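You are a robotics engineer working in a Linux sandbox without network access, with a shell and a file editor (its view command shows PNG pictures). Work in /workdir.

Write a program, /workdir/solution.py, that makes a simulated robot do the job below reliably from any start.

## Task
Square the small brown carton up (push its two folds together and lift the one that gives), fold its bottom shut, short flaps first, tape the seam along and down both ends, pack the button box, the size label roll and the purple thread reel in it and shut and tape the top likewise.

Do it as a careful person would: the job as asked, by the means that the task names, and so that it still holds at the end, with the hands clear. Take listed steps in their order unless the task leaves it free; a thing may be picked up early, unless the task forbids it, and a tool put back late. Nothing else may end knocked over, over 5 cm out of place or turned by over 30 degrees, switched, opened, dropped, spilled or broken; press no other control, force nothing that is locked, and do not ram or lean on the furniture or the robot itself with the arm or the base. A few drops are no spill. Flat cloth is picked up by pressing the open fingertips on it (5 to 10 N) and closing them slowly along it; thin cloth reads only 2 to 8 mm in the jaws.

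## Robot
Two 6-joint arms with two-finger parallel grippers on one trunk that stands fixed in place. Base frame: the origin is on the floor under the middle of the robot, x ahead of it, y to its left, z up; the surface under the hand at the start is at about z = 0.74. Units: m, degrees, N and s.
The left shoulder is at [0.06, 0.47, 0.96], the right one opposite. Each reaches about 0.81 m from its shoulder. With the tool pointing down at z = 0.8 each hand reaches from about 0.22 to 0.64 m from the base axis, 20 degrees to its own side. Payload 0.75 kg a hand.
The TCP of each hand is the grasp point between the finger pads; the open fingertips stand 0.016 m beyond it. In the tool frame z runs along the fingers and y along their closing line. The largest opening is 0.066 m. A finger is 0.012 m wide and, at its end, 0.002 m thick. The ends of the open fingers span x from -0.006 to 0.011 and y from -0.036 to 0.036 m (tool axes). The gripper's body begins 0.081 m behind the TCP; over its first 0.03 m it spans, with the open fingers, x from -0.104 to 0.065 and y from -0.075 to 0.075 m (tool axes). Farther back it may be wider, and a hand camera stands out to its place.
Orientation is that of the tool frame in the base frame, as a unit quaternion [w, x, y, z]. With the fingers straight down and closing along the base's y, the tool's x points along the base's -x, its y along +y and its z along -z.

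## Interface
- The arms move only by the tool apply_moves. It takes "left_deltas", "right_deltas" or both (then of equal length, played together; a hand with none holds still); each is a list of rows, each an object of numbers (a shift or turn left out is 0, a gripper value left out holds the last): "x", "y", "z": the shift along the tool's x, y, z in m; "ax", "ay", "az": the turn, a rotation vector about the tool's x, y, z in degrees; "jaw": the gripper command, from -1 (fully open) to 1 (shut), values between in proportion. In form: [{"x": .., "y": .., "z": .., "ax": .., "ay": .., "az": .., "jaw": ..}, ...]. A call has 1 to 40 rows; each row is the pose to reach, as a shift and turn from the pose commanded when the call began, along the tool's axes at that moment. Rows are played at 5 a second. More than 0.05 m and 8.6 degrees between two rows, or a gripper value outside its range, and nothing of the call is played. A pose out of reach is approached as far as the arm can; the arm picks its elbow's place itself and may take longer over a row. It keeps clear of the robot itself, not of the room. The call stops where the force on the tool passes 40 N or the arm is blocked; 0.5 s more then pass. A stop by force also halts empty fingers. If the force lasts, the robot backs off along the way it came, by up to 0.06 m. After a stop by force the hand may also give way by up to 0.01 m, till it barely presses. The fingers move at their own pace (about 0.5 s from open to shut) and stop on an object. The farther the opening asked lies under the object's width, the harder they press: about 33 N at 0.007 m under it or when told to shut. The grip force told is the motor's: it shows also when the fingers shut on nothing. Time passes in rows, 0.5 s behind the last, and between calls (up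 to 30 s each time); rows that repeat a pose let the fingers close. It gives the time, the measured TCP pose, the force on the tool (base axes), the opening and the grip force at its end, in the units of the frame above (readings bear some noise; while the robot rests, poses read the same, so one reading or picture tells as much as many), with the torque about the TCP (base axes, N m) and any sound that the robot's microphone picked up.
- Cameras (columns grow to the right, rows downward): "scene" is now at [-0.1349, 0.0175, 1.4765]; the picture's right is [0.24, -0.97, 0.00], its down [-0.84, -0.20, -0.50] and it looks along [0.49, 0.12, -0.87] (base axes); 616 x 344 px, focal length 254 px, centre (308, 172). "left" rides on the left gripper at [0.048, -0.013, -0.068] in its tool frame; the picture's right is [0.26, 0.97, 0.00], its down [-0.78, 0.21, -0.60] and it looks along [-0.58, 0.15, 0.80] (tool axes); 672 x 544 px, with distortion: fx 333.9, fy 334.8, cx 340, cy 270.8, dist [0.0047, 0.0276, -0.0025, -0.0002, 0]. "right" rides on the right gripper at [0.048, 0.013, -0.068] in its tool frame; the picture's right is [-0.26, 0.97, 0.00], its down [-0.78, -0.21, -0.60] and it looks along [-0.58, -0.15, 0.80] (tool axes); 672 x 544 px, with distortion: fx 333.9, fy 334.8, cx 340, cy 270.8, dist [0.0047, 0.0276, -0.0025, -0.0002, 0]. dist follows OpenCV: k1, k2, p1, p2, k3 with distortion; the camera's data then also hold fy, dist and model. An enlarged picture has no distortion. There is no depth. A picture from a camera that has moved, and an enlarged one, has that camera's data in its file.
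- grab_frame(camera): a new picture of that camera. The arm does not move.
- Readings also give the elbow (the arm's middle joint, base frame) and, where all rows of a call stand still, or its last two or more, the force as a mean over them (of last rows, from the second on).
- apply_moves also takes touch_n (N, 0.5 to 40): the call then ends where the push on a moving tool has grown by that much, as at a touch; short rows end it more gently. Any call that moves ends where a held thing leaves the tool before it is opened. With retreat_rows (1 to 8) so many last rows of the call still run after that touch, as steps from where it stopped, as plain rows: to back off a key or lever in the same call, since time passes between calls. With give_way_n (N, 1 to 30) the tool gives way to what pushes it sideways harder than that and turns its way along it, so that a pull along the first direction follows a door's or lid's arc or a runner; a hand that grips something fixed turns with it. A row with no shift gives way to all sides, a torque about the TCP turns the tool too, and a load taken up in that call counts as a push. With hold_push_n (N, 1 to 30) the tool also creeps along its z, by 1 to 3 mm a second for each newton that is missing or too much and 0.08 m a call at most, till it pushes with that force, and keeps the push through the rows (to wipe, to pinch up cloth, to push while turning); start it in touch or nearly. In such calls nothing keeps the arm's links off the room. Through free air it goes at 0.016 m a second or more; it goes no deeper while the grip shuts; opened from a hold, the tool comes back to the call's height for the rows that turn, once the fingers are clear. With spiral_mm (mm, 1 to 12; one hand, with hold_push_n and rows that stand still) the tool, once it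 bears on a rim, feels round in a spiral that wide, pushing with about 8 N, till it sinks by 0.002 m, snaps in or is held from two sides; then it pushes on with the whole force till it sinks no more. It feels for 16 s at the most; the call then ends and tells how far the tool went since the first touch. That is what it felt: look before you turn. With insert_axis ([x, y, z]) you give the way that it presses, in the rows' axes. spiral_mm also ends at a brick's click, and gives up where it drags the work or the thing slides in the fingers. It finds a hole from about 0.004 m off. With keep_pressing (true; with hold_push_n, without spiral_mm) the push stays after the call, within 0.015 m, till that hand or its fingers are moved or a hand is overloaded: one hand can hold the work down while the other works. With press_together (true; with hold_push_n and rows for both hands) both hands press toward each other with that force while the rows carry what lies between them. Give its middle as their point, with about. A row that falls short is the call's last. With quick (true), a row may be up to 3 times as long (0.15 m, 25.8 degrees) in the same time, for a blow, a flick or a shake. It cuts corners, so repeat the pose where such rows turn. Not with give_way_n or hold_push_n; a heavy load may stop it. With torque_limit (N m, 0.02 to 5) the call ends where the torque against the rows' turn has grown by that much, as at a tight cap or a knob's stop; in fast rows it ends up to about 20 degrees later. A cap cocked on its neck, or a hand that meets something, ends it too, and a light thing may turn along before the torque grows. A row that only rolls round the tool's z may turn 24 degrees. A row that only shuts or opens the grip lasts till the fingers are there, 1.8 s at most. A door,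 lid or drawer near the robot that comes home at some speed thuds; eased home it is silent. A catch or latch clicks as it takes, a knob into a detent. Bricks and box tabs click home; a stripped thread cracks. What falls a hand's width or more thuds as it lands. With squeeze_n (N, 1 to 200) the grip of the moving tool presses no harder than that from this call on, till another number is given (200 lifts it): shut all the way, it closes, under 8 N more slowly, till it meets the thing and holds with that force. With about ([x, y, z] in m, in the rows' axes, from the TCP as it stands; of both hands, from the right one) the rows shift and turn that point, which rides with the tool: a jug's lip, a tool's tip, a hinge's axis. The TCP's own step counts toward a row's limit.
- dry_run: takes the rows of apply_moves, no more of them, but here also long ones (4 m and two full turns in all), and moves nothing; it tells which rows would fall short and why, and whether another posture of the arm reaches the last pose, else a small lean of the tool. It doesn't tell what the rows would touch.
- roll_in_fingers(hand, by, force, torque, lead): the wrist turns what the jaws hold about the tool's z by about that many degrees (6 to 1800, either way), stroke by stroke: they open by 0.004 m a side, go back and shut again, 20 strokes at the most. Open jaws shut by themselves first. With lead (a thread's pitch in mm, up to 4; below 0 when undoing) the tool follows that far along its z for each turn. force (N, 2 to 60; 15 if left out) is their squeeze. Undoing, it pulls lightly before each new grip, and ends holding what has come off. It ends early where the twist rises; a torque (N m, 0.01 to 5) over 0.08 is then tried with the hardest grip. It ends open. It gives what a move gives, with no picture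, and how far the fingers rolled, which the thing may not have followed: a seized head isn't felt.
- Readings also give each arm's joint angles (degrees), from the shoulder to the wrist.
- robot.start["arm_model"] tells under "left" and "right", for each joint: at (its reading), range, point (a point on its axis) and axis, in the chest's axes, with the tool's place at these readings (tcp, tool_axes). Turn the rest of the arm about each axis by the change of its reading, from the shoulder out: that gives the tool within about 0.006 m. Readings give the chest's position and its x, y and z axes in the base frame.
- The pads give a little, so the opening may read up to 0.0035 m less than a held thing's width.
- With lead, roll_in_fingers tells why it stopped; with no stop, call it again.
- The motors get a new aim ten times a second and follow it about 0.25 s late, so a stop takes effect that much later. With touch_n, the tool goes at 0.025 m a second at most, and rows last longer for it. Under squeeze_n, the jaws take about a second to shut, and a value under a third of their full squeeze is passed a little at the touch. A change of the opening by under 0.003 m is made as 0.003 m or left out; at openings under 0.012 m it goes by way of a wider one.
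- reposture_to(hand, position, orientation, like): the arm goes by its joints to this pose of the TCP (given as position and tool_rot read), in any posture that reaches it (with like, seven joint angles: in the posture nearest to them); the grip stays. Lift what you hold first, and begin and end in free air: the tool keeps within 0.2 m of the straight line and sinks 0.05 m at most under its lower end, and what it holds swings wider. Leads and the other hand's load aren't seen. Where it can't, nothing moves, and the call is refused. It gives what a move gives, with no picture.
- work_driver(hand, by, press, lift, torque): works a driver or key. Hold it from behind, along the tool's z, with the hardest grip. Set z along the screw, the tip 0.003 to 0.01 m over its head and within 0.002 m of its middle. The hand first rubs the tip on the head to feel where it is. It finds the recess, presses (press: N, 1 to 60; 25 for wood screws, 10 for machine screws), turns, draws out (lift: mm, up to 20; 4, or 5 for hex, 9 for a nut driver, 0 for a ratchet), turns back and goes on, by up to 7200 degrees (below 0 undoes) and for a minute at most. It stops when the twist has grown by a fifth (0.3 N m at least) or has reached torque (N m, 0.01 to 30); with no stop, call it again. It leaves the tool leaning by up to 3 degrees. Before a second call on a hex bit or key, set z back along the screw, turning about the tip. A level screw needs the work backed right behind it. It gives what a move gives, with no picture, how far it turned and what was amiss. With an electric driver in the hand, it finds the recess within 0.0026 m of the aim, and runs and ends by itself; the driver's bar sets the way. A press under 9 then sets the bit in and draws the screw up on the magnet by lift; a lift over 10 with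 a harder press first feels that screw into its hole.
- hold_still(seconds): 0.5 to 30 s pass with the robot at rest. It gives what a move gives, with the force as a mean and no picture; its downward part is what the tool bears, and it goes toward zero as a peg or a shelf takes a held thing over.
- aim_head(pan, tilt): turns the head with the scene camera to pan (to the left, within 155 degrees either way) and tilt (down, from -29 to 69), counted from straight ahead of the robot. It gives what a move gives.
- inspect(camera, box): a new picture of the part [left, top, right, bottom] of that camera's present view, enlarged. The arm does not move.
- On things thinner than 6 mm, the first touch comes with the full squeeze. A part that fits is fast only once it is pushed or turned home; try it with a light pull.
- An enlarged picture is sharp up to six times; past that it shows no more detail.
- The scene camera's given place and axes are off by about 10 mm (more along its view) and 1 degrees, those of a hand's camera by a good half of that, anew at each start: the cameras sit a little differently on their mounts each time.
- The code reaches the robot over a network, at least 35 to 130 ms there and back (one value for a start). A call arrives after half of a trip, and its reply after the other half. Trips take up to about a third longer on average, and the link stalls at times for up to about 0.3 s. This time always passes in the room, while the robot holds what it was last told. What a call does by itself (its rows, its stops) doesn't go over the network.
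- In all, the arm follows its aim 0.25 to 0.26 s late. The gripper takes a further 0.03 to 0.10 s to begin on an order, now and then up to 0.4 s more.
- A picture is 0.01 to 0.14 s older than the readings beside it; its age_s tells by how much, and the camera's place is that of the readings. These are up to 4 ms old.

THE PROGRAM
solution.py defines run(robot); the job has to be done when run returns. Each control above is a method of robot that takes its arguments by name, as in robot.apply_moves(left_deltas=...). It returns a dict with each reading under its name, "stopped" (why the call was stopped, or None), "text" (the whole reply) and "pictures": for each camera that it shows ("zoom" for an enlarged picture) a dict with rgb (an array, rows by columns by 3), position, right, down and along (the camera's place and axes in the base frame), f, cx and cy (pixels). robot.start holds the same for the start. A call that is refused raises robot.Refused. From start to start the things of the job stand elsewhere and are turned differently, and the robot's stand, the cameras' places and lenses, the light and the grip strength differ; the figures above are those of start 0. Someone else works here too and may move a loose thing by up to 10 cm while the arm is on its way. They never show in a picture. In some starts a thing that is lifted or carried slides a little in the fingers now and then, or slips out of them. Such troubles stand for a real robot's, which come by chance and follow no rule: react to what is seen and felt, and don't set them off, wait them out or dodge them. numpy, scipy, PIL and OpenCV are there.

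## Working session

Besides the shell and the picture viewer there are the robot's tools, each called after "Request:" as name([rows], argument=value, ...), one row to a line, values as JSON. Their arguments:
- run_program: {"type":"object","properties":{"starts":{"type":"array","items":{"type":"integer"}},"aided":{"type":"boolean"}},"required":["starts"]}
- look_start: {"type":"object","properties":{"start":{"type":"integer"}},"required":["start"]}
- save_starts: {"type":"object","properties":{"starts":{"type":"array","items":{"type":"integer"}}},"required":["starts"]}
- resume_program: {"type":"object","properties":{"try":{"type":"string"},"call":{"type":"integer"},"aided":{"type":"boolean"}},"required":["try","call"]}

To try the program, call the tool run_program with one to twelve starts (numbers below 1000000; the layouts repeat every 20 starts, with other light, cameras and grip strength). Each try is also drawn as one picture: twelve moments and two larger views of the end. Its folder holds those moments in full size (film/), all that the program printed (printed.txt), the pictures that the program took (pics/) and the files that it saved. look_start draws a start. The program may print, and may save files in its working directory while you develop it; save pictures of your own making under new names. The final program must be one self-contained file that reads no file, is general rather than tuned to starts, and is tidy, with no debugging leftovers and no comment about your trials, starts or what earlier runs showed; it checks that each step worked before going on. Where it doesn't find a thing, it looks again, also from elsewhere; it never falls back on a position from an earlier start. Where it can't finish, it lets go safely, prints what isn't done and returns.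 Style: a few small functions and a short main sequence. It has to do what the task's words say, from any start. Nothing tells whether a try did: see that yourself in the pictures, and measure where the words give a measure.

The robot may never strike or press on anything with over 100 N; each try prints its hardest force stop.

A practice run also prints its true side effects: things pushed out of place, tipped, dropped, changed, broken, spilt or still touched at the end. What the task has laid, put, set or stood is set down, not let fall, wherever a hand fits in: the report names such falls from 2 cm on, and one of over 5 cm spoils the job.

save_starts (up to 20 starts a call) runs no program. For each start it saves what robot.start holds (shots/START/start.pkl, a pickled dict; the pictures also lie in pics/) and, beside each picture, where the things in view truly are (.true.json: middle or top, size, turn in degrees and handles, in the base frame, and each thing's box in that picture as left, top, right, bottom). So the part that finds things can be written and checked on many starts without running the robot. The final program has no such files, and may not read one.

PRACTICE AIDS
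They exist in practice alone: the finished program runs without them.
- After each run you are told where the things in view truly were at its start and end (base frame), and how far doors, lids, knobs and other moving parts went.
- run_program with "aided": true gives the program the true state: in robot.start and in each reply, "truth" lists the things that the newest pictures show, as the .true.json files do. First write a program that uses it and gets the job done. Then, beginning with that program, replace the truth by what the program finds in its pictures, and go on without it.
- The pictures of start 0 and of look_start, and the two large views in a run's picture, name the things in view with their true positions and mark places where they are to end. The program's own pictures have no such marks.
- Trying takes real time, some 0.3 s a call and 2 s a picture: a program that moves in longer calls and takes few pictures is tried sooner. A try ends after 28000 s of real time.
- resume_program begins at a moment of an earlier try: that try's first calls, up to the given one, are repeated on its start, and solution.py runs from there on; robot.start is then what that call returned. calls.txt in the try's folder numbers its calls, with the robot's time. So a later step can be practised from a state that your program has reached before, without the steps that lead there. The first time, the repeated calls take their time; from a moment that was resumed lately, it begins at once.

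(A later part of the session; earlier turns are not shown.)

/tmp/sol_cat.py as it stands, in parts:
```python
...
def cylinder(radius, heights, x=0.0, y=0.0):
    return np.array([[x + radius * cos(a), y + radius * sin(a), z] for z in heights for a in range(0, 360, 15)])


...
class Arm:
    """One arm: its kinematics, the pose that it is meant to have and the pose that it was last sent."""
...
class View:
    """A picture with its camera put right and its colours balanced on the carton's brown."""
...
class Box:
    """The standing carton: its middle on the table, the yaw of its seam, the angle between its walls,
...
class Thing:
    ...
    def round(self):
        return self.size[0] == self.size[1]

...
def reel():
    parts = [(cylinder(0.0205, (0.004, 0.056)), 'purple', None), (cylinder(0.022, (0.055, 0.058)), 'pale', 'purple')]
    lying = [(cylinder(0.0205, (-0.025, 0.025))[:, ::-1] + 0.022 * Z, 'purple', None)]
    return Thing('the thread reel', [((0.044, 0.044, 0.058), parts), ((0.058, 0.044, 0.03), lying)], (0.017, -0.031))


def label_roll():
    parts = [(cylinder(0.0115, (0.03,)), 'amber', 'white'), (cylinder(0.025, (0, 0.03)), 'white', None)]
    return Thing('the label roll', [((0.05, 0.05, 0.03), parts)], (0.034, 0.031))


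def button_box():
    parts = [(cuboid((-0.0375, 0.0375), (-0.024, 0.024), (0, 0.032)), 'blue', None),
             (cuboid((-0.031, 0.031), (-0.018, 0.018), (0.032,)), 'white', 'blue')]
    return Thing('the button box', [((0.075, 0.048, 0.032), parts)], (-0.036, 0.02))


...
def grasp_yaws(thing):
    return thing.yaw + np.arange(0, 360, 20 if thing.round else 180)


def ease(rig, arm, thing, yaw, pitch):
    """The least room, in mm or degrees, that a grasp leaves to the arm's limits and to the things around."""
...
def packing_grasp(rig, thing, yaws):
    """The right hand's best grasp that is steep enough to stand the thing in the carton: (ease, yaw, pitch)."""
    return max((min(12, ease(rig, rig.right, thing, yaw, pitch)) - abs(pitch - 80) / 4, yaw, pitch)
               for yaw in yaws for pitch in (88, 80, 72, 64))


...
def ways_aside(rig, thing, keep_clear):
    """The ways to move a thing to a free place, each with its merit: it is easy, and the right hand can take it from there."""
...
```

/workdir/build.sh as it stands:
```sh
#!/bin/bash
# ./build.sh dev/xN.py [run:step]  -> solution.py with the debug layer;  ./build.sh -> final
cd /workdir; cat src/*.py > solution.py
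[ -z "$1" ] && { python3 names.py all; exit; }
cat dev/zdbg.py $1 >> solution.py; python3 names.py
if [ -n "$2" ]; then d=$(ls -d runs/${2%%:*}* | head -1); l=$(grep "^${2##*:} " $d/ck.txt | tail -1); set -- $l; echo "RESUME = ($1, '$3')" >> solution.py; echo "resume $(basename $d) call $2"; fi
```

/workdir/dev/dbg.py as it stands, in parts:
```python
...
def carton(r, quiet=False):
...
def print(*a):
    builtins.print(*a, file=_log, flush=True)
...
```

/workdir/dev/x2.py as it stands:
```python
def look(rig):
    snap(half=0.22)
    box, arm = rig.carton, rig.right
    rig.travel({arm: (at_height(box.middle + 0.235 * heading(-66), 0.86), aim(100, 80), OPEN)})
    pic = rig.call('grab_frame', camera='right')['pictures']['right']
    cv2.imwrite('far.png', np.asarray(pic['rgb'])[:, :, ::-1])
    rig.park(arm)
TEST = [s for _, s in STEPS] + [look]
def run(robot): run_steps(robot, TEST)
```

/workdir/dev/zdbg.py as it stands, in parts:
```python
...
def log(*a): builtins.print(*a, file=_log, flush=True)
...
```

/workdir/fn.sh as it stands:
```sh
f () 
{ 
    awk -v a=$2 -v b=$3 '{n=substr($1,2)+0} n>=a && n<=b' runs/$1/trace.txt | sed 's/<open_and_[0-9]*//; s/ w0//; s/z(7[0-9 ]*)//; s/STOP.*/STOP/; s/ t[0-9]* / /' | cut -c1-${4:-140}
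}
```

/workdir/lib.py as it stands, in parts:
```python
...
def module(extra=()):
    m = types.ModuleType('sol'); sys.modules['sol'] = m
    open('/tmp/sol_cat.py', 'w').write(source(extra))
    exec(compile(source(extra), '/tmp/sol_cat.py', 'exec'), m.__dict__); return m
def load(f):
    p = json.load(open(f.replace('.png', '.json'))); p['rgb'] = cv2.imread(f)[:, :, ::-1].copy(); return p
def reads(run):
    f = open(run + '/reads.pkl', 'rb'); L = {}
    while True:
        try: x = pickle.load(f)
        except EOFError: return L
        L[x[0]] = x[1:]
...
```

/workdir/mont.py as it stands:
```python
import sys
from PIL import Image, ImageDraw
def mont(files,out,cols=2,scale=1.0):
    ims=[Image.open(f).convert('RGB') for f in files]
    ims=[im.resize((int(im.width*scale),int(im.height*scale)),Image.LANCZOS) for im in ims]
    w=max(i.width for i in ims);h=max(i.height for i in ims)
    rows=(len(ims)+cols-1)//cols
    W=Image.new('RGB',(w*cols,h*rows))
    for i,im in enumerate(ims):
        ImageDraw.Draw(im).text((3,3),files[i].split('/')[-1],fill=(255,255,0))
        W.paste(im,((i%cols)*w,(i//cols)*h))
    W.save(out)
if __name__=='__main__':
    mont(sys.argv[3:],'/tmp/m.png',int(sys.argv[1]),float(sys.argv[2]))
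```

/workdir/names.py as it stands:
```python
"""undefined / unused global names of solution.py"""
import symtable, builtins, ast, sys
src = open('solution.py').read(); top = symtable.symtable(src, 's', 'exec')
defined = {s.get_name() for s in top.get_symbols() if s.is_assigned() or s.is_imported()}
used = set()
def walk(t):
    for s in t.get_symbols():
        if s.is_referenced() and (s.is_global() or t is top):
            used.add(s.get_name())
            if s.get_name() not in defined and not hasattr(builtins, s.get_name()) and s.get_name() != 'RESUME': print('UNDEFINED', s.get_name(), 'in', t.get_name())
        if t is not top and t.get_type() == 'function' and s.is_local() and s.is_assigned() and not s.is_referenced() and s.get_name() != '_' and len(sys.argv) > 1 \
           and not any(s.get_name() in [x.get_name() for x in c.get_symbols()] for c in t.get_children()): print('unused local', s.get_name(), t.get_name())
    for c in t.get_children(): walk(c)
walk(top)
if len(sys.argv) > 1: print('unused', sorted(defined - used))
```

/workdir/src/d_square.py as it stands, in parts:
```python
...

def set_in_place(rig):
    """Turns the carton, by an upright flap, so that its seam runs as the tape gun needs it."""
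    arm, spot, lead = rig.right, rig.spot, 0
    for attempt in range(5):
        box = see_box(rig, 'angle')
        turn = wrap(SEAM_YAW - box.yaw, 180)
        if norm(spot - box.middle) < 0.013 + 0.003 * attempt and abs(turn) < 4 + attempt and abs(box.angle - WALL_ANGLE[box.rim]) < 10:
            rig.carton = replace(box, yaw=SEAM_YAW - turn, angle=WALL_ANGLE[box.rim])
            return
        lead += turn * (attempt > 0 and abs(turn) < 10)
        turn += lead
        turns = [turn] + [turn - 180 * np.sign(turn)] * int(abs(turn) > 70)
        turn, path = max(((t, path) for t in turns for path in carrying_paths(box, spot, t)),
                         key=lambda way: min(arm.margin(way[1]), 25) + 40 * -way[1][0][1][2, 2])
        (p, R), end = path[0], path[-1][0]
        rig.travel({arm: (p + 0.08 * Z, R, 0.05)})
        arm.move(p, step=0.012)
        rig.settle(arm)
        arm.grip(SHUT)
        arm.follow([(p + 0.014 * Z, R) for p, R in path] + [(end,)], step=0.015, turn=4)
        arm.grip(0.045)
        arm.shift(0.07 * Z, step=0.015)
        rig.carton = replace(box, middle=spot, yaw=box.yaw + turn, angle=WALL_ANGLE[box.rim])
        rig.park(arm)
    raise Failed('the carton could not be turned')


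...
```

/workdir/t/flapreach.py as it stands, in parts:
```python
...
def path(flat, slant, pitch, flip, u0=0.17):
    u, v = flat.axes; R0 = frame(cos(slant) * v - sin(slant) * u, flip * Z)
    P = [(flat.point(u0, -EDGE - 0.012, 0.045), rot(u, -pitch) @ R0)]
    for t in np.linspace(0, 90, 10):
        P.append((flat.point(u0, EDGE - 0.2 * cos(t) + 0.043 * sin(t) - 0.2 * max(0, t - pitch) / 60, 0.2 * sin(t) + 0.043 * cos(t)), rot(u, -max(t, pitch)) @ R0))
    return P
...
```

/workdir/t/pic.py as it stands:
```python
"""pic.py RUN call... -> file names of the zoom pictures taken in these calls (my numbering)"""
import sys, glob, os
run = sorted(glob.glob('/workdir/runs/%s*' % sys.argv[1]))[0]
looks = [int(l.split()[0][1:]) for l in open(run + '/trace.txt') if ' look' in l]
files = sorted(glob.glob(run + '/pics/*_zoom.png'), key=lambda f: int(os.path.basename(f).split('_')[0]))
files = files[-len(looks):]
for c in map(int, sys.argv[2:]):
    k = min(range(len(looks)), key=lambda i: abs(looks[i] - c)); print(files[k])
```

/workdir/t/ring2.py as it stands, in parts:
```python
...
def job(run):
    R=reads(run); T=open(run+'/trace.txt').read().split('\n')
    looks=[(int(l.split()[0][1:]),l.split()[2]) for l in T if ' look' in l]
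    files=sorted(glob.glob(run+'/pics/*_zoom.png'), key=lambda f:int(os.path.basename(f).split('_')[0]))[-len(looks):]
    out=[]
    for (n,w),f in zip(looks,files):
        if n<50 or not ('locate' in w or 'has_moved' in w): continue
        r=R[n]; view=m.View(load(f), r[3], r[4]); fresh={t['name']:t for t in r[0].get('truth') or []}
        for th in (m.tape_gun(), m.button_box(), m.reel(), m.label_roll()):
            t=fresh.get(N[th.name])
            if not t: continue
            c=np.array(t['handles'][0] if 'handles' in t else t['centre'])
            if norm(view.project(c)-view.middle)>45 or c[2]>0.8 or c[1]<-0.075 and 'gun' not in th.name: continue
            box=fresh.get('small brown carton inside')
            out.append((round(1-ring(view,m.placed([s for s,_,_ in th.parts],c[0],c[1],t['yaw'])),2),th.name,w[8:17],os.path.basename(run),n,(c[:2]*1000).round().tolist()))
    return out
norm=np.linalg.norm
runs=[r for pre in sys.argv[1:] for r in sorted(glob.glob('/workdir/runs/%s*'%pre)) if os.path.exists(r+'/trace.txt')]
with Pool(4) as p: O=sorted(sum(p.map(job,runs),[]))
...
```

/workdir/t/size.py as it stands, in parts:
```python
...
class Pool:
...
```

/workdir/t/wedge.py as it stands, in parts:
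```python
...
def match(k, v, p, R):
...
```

View /tmp/m.png

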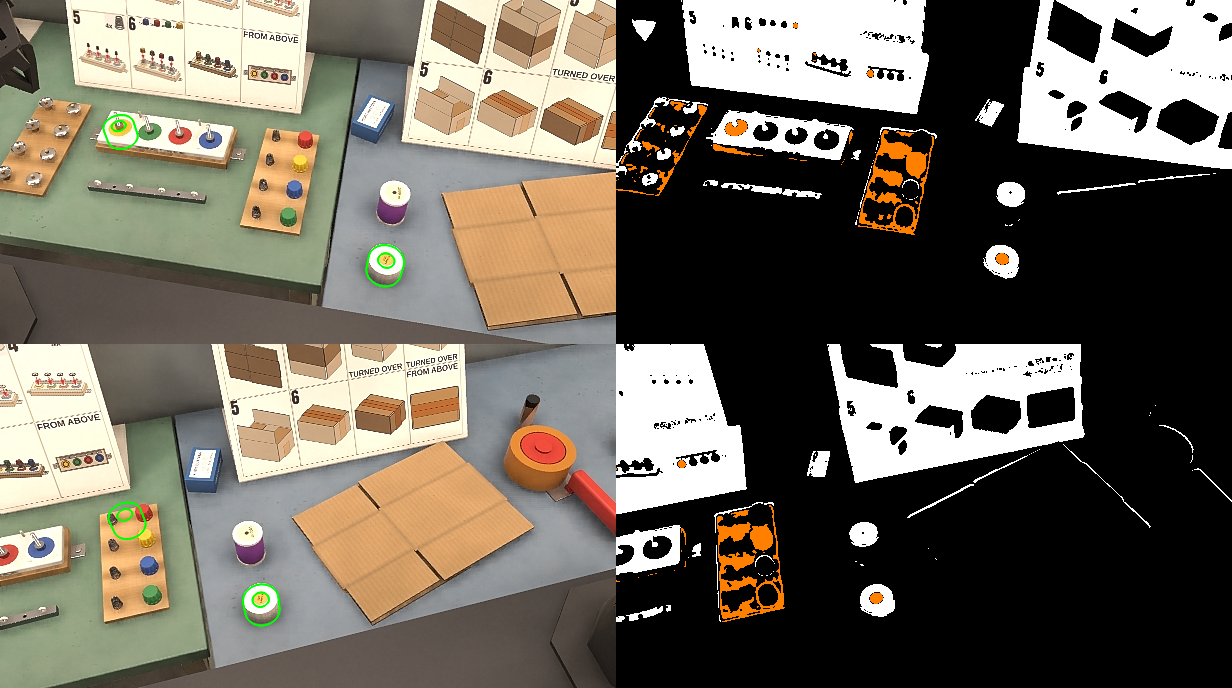

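```bash
cd /workdir && python3 mont.py 2 1 $(python3 t/pic.py 097_start72 508 510 548 634); for r in 089_start12 091_start12 092_start32 094_start52; do echo $r; sed -n '/make_room/,/open_and/p;/ pack /,/fold_short/p' runs/$r/log.txt | grep -v "box #" | cut -c1-70 | head -24; done
```

```text
089_start12
== 3 make_room #45 t=53
    Flat (395 -249) yaw -98.1 err (8 -1) -0.1
    the thread reel (487 7) -1 err (11 1)
    the label roll (545 -50) -9 err (12 1)
     true (387 -248 742) yaw -98.0 tilt 0 z [0.74, 0.743];baw=178.0 lw
== 4 open_and_stand #92 t=142
== 10 pack #459 t=1126
    the button box (338 21) 14 err (10 1)
    the thread reel (488 7) 4 err (12 1)
    the label roll (547 -31) -45 err (12 2)
    the thread reel (560 14) 18 err (12 1)
    the button box (338 21) 14 err (10 1)
    the thread reel (559 14) 4 err (11 1)
    the label roll (547 -38) -45 err (14 1)
    the thread reel (515 10) 17 err (10 1)
    the button box (338 21) 14 err (10 1)
    the thread reel (517 10) 15 err (12 1)
    the label roll (546 -36) -39 err (13 3)
    the button box (338 21) 14 err (10 1)
    the label roll (547 -38) -45 err (14 1)
    the label roll (546 11) -41 err (11 1)
    the button box (338 22) 15 err (10 2)
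    the label roll (546 11) 79 err (11 1)
    the button box (338 22) 15 err (10 2)
091_start12
== 3 make_room #45 t=53
    Flat (395 -248) yaw -98.1 err (8 0) -0.1
    the thread reel (484 14) 9 err (10 1)
    the label roll (546 -49) -9 err (12 1)
     true (387 -248 742) yaw -98.0 tilt 0 z [0.74, 0.743];baw=178.0 lw
== 4 open_and_stand #94 t=145
092_start32
== 3 make_room #45 t=50
    Flat (395 -247) yaw -98.0 err (8 1) 0.0
    the label roll (426 -33) 264 err (9 2)
     true (387 -248 742) yaw -98.0 tilt 0 z [0.74, 0.743];baw=178.0 lw
== 4 open_and_stand #70 t=92
094_start52
== 3 make_room #46 t=50
    Flat (392 -247) yaw -97.9 err (5 1) 0.1
    the label roll (470 10) 349 err (7 4)
     true (387 -248 742) yaw -98.0 tilt 0 z [0.74, 0.743];baw=178.0 lw
== 4 open_and_stand #70 t=93
== 10 pack #329 t=810
    the button box (335 22) 194 err (7 2)
    the thread reel (527 -49) 271 err (6 6)
    the label roll (470 9) 349 err (7 3)
    the button box (335 22) 194 err (7 2)
    the thread reel (528 -49) 275 err (7 6)
    the thread reel (530 8) 287 err (8 3)
    the button box (335 23) 194 err (7 3)
    the thread reel (529 8) 288 err (7 3)
    the button box (335 23) 194 err (7 3)
    the button box (547 8) 241 err (7 2)
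    the button box (547 9) 241 err (7 3)
    the button box (544 -3) 241 err (7 3)
    the button box (543 -3) 241 err (6 3)
     true (424 -78 790) yaw -36.0 tilt 89 z [0.742, 0.838];babof=88.9 
== 11 fold_short_flaps #531 t=1169
```

View /tmp/m.png

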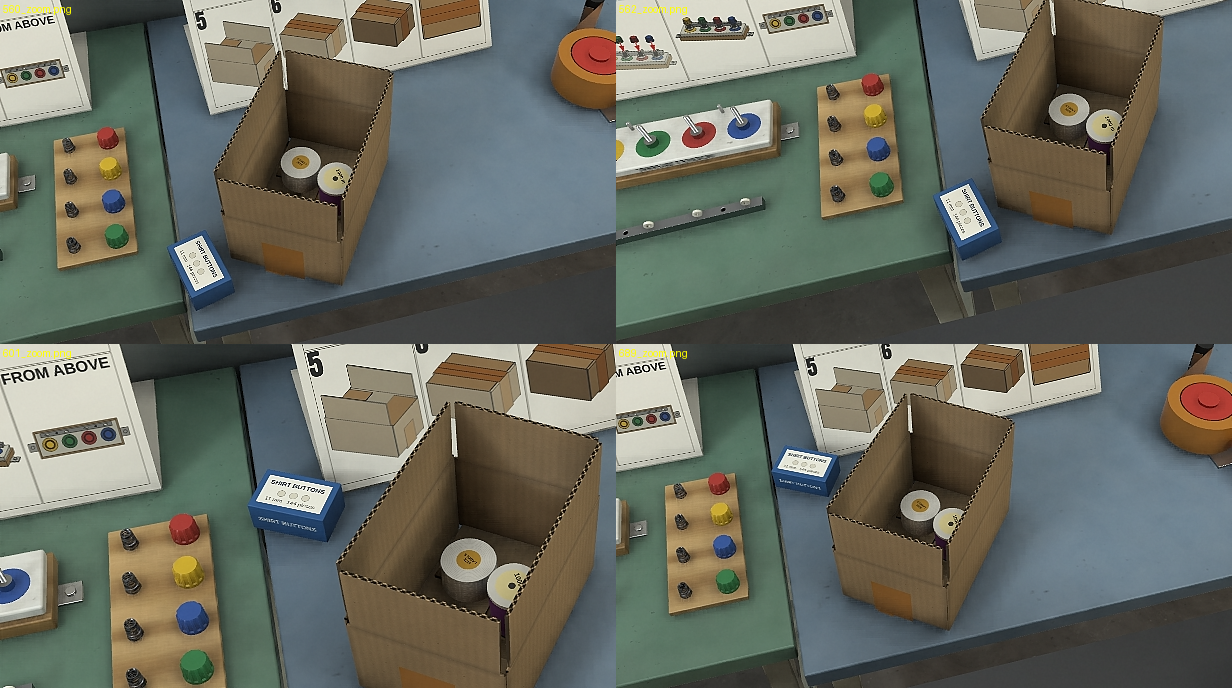

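```bash
cd /workdir && cat > t/aside.py <<'E'
"""replays the pack planner at each free_places look"""
import sys; sys.path.insert(0,'/workdir')
from lib import *
import os,re,base64,zlib
from multiprocessing import Pool
m=module()
def job(run):
    out=[]
    R=reads(run); T=open(run+'/trace.txt').read().split('\n')
    looks=[(int(l.split()[0][1:]),l.split()[2]) for l in T if ' look' in l]
    files=sorted(glob.glob(run+'/pics/*_zoom.png'), key=lambda f:int(os.path.basename(f).split('_')[0]))[-len(looks):]
    L=open(run+'/log.txt').read()
    if ' pack #' not in L: return out
    ck=[l for l in open(run+'/ck.txt')][3].split()[2]; d,arms,_=pickle.loads(zlib.decompress(base64.b64decode(ck)))
    seg=L[L.index(' pack #'):]; seg=seg[:seg.find('fold_short')]
    blocks=re.split(r'    box #',seg)[1:]
    for k,b in enumerate(blocks):
        n=int(b.split()[0]); x,y,yaw=re.match(r'\d+ \((-?\d+) (-?\d+)\) yaw (\S+)',b).groups()
        things={}
        for name,tx,ty,tyaw in re.findall(r'(the [a-z ]+) \((-?\d+) (-?\d+)\) (-?\d+)',b): things.setdefault(name,(int(tx)/1000,int(ty)/1000,float(tyaw)))
        nxt=int(blocks[k+1].split()[0]) if k+1<len(blocks) else 9999
        F=[(c,f) for (c,w),f in zip(looks,files) if n<c<nxt and 'free_pl' in w]
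        if not F or not things: continue
        c,f=F[0]; r=R[c]
        rig=types.SimpleNamespace(last=r[0],back=d['back'],look=lambda *a:m.View(load(f),r[3],r[4]))
        rig.left,rig.right=m.Arm(rig,'left'),m.Arm(rig,'right'); rig.left.offsets,rig.right.offsets=r[5],r[6]
        rig.carton=m.Box(np.array([int(x)/1000,int(y)/1000,m.TABLE]),float(yaw),92.5,m.RIM_ON_BOTTOM)
        rig.goods=[m.replace(t,middle=np.array([*things[t.name][:2],m.TABLE]),yaw=things[t.name][2]) for t in (m.button_box(),m.reel(),m.label_roll()) if t.name in things]
        rooms=[(round(m.packing_grasp(rig,t,m.grasp_yaws(t))[0]),t.name[4:9],(t.middle[:2]*1000).astype(int).tolist()) for t in rig.goods]
        ways=sorted((w for t in rig.goods for w in m.ways_aside(rig,t,m.cylinder(0.1,(m.TABLE,),*rig.carton.middle[:2]))),key=lambda w:-w[0])[:1]
        s=''
        for w in ways:
            _,arm,t,yaw,pitch,place,ly=w[:7]
            s+=' -> %s %s %d to %s first %.0f second %.0f later %.0f'%(t.name[4:9],arm.name,pitch,(place.middle[:2]*1000).astype(int).tolist(),m.ease(rig,arm,t,yaw,pitch),m.ease(rig,arm,place,ly,pitch),m.packing_grasp(rig,place,[place.yaw])[0])
        out.append('%s #%d %s%s'%(os.path.basename(run).replace('_start','/'),n,' '.join('%d:%s%s'%r for r in rooms).replace(', ',','),s))
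    return out
runs=[r for pre in sys.argv[1:] for r in sorted(glob.glob('/workdir/runs/%s*'%pre)) if os.path.exists(r+'/trace.txt')]
with Pool(4) as p: print('\n'.join(sum(p.map(job,runs),[])))
E
python3 t/aside.py 097 094 092 089 2>&1 | tail -70 | cut -c1-170
```

```text
multiprocessing.pool.RemoteTraceback: 
"""
Traceback (most recent call last):
  File "/workdir/t/aside.py", line 26, in job
    rig.left,rig.right=m.Arm(rig,'left'),m.Arm(rig,'right'); rig.left.offsets,rig.right.offsets=r[5],r[6]
                       ~~~~~^^^^^^^^^^^^
  File "/tmp/sol_cat.py", line 116, in __init__
    self.adopt()
    ~~~~~~~~~~^^
  File "/tmp/sol_cat.py", line 199, in adopt
    q = self.read_joints()
  File "/tmp/sol_cat.py", line 178, in read_joints
    w, x, y, z = self.reading('tool_rot')
                 ~~~~~~~~~~~~^^^^^^^^^^^^
  File "/tmp/sol_cat.py", line 175, in reading
    return self.rig.last[f'{self.name}_{name}']
           ~~~~~~~~~~~~~^^^^^^^^^^^^^^^^^^^^^^^
KeyError: 'left_tool_rot'
"""

The above exception was the direct cause of the following exception:

Traceback (most recent call last):
  File "/workdir/t/aside.py", line 38, in <module>
    with Pool(4) as p: print('\n'.join(sum(p.map(job,runs),[])))
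                                           ~~~~~^^^^^^^^^^
KeyError: 'left_tool_rot'
```

```bash
cd /workdir && sed -i 's/last=r\[0\]/last=R[1][0]/' t/aside.py; python3 t/aside.py 097 094 092 089 2>&1 | tail -70 | cut -c1-170
```

```text
097/26 #332 -8:butto[370,51] -56:label[499,132] -> butto left 70 to [350, 69] first 17 second 17 later 12
097/26 #382 -55:label[499,132] -> label left 80 to [350, 69] first 52 second 32 later 12
097/29 #342 -34:butto[339,150] -128:threa[550,188] -87:label[478,184] -> butto left 80 to [305, 69] first 47 second 15 later 12
097/29 #397 -127:threa[550,188] -87:label[478,184] -> threa left 80 to [305, 85] first 17 second 29 later 12
097/29 #452 -86:label[478,183] -> label left 80 to [305, 85] first 56 second 29 later 12
097/30 #390 -45:threa[542,90] -3:label[465,92] -> label left 80 to [290, 85] first 48 second 29 later 12
097/30 #441 -46:threa[542,90] -> threa left 70 to [290, 85] first 32 second 29 later 12
097/43 #395 -44:butto[437,132] -> butto left 80 to [290, 39] first 56 second 23 later 12
097/48 #388 -75:butto[523,121] -> butto left 80 to [290, 39] first 11 second 17 later 12
097/55 #388 -72:threa[483,167] -> threa left 80 to [290, 99] first 49 second 32 later 12
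097/56 #387 -7:butto[305,137] -> butto left 80 to [290, 54] first 40 second 19 later 12
097/58 #462 -28:threa[443,140] -> threa left 80 to [305, 99] first 59 second 41 later 12
097/59 #305 -24:butto[386,149] -112:threa[590,136] -66:label[494,149] -> butto left 80 to [350, 69] first 40 second 11 later 11
097/59 #359 -112:threa[590,136] -67:label[494,149] -> threa left 80 to [365, 99] first 15 second 34 later 10
097/59 #413 -67:label[494,149] -> label left 80 to [365, 99] first 53 second 32 later 10
097/59 #424 -57:label[554,90] -> label left 80 to [365, 99] first 17 second 32 later 10
097/72 #392 -14:butto[339,21] -1:threa[486,10] -9:label[547,-47] -> threa left 70 to [530, 9] first 27 second 20 later -0
097/72 #453 -13:butto[339,21] -8:label[548,-47] -> label left 50 to [545, 9] first 13 second 29 later 4
097/72 #508 -12:butto[339,21] -> butto right 50 to [560, -5] first -6 second 4 later -7
097/72 #549 -21:butto[569,5] -> butto right 50 to [560, -5] first 17 second 15 later -7
097/72 #578 -16:butto[563,4] -> butto right 60 to [560, -5] first -1 second 8 later -7
097/72 #608 -10:butto[559,-1] -> butto right 60 to [560, -5] first 5 second 8 later -7
094/22 #420 -72:threa[479,171] -17:label[447,121] -> threa left 80 to [290, 85] first 38 second 29 later 12
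094/22 #474 -17:label[447,121] -> label left 80 to [290, 85] first 55 second 29 later 12
094/23 #379 -45:butto[439,131] -> butto left 80 to [290, 24] first 56 second 13 later 12
094/24 #379 -39:threa[519,102] -> threa left 70 to [290, 85] first 27 second 30 later 12
094/28 #392 -310:butto[507,403] -> butto left 80 to [290, 39] first 25 second 21 later 12
094/28 #423 -339:butto[489,405] -> butto left 80 to [290, 39] first 34 second 21 later 12
094/28 #453 -336:butto[490,404] -> butto left 80 to [290, 39] first 34 second 21 later 12
094/28 #482 -309:butto[506,403] -> butto left 80 to [290, 39] first 26 second 21 later 12
094/28 #512 -337:butto[490,403] -> butto left 80 to [290, 39] first 33 second 21 later 12
094/28 #537 -308:butto[505,403] -> butto left 80 to [290, 39] first 27 second 21 later 12
094/28 #564 -72:butto[521,119] -> butto left 80 to [290, 39] first 11 second 22 later 12
094/37 #424 -1:butto[362,71] 0:threa[445,65] -36:label[541,73] -> butto left 60 to [320, 85] first 12 second 28 later 12
094/37 #479 0:threa[446,65] -35:label[541,73] -> threa left 80 to [320, 99] first 26 second 41 later 12
094/37 #532 -35:label[541,73] -> label left 80 to [320, 99] first 16 second 39 later 12
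094/40 #397 -57:threa[440,177] -> threa left 80 to [305, 85] first 56 second 37 later 12
094/41 #363 -1:butto[277,24] -42:threa[525,99] -> threa left 70 to [290, 99] first 17 second 27 later 12
094/41 #418 0:butto[277,24] -> butto left 60 to [290, 39] first 14 second 16 later 12
094/51 #322 -80:butto[451,181] -217:threa[684,192] -91:label[543,144] -> butto left 80 to [350, 69] first 27 second 14 later 12
094/51 #375 -218:threa[684,193] -92:label[543,145] -> label left 80 to [350, 85] first 50 second 34 later 12
094/51 #426 -218:threa[684,193] -> threa left 60 to [350, 85] first 19 second 39 later 12
094/52 #382 -10:butto[335,22] -9:threa[528,-49] -> threa left 50 to [530, 9] first 28 second 36 later 8
094/52 #447 -9:butto[335,23] -> butto right 50 to [545, -5] first -4 second 4 later 4
094/52 #483 -7:butto[547,9] -> butto right 60 to [545, -5] first 8 second 15 later 4
094/67 #339 -89:butto[324,180] -208:threa[593,257] -112:label[448,232] -> butto left 80 to [305, 85] first 23 second 18 later 12
094/67 #395 -207:threa[593,256] -113:label[448,232] -> label left 80 to [305, 85] first 48 second 35 later 12
094/67 #445 -209:threa[593,257] -> threa left 70 to [305, 85] first 32 second 39 later 12
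094/67 #459 -259:threa[688,245] -> threa left 50 to [305, 85] first -0 second 45 later 12
094/93 #465 -67:butto[574,7] -> butto left 50 to [410, -5] first 14 second 41 later 12
092/31 #541 -81:butto[452,181] -216:threa[683,191] -91:label[543,143] -> butto left 80 to [350, 69] first 26 second 13 later 12
092/31 #556 -16:butto[391,141] -216:threa[683,191] -90:label[543,143] -> butto left 80 to [350, 69] first 50 second 13 later 12
092/31 #621 -215:threa[682,191] -92:label[543,144] -> label left 80 to [350, 85] first 50 second 26 later 11
092/31 #672 -215:threa[683,191] -> threa left 60 to [350, 85] first 20 second 35 later 10
092/34 #398 -1:label[400,7] -> label left 60 to [320, 54] first 32 second 38 later 12
092/35 #391 -73:threa[486,168] -> threa left 80 to [290, 99] first 50 second 32 later 12
092/36 #407 -7:butto[304,137] -> butto left 80 to [290, 39] first 40 second 14 later 12
092/36 #425 -2:butto[275,112] -> butto left 80 to [290, 39] first 34 second 14 later 12
092/38 #408 -27:threa[440,141] -> threa left 80 to [305, 99] first 59 second 41 later 12
092/39 #323 -22:butto[388,146] -112:threa[593,133] -65:label[496,146] -> butto left 80 to [350, 69] first 39 second 14 later 12
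092/39 #380 -111:threa[593,133] -66:label[496,146] -> threa left 80 to [365, 99] first 11 second 36 later 10
092/39 #435 -66:label[496,146] -> label left 80 to [365, 99] first 52 second 34 later 10
089/1 #624 -41:threa[526,98] -> threa left 70 to [290, 54] first 17 second 31 later 12
089/12 #473 -11:butto[338,21] 1:threa[488,7] -10:label[547,-31] -> label right 70 to [575, -35] first -8 second -4 later -12
089/12 #507 -11:butto[338,21] -1:threa[559,14] -11:label[547,-38] -> threa left 70 to [485, 9] first 2 second 27 later -0
089/12 #566 -9:butto[338,21] -11:label[547,-38] -> label left 50 to [545, 9] first 18 second 29 later 4
089/12 #623 -10:butto[338,22] -> butto right 50 to [545, -5] first -5 second -5 later 4
089/12 #652 -4:butto[548,3] -> butto right 60 to [560, -5] first 11 second 8 later -7
```

```bash
cd /workdir && . ./fn.sh; f 097_start72 660 676 190; sed -e 's/int(y)\/1000,m.TABLE/min(int(y)\/1000,min(t[1] for t in things.values())-0.18),m.TABLE/' t/aside.py > /tmp/aside2.py; python3 /tmp/aside2.py 097_start72 094_start52 094_start93 092_start34 089_start12 | cut -c1-170
```

```text
#660 look396<see_box876
#661 travel350<set_in_pl1119 |R (455 -113 956) e(-2 -2 -9) F(-13 -11 -4) w50
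#662 travel350<set_in_pl1119 |R (439 -79 941) e(-2 0 -8) F(-14 -14 -5) w50
#663 set_in_pl1120<fold_shor1229 |R (437 -80 860) e(-3 -1 -9) F(2 2 3) w50
#664 settle338<set_in_pl1121 |R (439 -79 866) e(-2 0 -3) F(-11 -11 -1) w50
#665 settle338<set_in_pl1121 |R (441 -79 869) e(1 0 0) F(-13 -12 -2) w50
#666 grip255<set_in_pl1122 |R (443 -79 869) e(3 -1 0) F(-4 -2 1) w2 || (431 -79 790) y-39 t90  babof=90 fbof=90 lbof=90 lw=88 rbof=90
#667 set_in_pl1123<fold_shor1229 |R (439 -71 870) e(4 0 1) F(4 4 4) w2 || (426 -70 791) y-32 t90  babof=90 fbof=90 lbof=90 lw=88 rbof=90
#668 grip255<set_in_pl1124 |R (438 -71 870) e(3 -1 0) F(-10 -9 -2) w44 || (426 -69 790) y-32 t90  babof=90 fbof=90 lbof=90 lw=88 rbof=90
#669 set_in_pl1125<fold_shor1229 |R (437 -72 935) e(3 -2 -5) F(-9 -9 -4) w44
#670 park355<set_in_pl1127 |R (436 -73 992) e(1 -3 2) F(2 2 4) w44
#671 travel350<park356 |R (284 -536 1066) e(-2 2 -2) F(5 -4 4) w44
#672 travel350<park356 |R (267 -538 1058) e(-3 2 -2) F(4 -2 5) w44
#673 look396<see_box876
#674 look396<see_box876
#675 travel350<bend_flap1192 |R (336 -78 933) e(-3 -4 -8) F(-7 -11 -2) w44
#676 travel350<bend_flap1192 |R (326 -65 927) e(-4 -3 -8) F(-7 -12 -2) w44
097/72 #392 12:butto[339,21] 10:threa[486,10] 10:label[547,-47] -> threa left 70 to [530, 9] first 44 second 20 later 8
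097/72 #453 12:butto[339,21] 10:label[548,-47] -> label right 70 to [500, 9] first 29 second 23 later 10
097/72 #508 12:butto[339,21] -> butto right 60 to [560, -5] first 2 second 8 later -7
097/72 #549 -21:butto[569,5] -> butto right 50 to [560, -5] first 17 second 24 later -7
097/72 #578 -16:butto[563,4] -> butto right 60 to [560, -5] first -1 second 8 later -7
097/72 #608 -10:butto[559,-1] -> butto right 60 to [560, -5] first 5 second 8 later -7
094/52 #382 12:butto[335,22] 12:threa[528,-49] -> threa right 80 to [455, 9] first 12 second 19 later 12
094/52 #447 12:butto[335,23] -> butto right 50 to [545, -5] first 12 second 21 later 4
094/52 #483 -7:butto[547,9] -> butto right 60 to [545, -5] first 8 second 19 later 4
094/93 #465 -67:butto[574,7] -> butto left 50 to [380, -5] first 14 second 49 later 12
092/34 #398 12:label[400,7] -> label left 80 to [320, 24] first 22 second 33 later 12
089/12 #473 12:butto[338,21] 10:threa[488,7] 1:label[547,-31] -> label right 50 to [575, -35] first 12 second 22 later 8
089/12 #507 12:butto[338,21] -1:threa[559,14] 10:label[547,-38] -> label right 70 to [455, 9] first 21 second 35 later 12
089/12 #566 12:butto[338,21] 10:label[547,-38] -> label right 70 to [455, 9] first 23 second 35 later 12
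089/12 #623 11:butto[338,22] -> butto right 50 to [545, -5] first 15 second 21 later 4
089/12 #652 -4:butto[548,3] -> butto right 60 to [560, -5] first 11 second 8 later -7
```

```bash
cd /workdir && python3 - <<'E'
p='src/d_square.py'; s=open(p).read()
s=s.replace('''def set_in_place(rig):
    """Turns the carton, by an upright flap, so that its seam runs as the tape gun needs it."""
    arm, spot, lead = rig.right, rig.spot, 0
''','''def set_in_place(rig, to_the_right=0.0):
    """Takes the carton by an upright flap to its place, with its seam running as the tape gun needs it."""
    arm, spot, lead = rig.right, rig.spot - to_the_right * Y, 0
''')
open(p,'w').write(s)
p='src/f_goods.py'; s=open(p).read()
s=s.replace('''    set_in_place(rig)
    least_ease = 2
''','''    crowding = 0.175 - min(thing.middle[1] - rig.spot[1] for thing in rig.goods)
    set_in_place(rig, to_the_right=min(crowding, 0.1) if crowding > 0.02 else 0)
    least_ease = 2
''')
open(p,'w').write(s)
E
./build.sh dev/x2.py | tail -3
```

```text
(no output)
```

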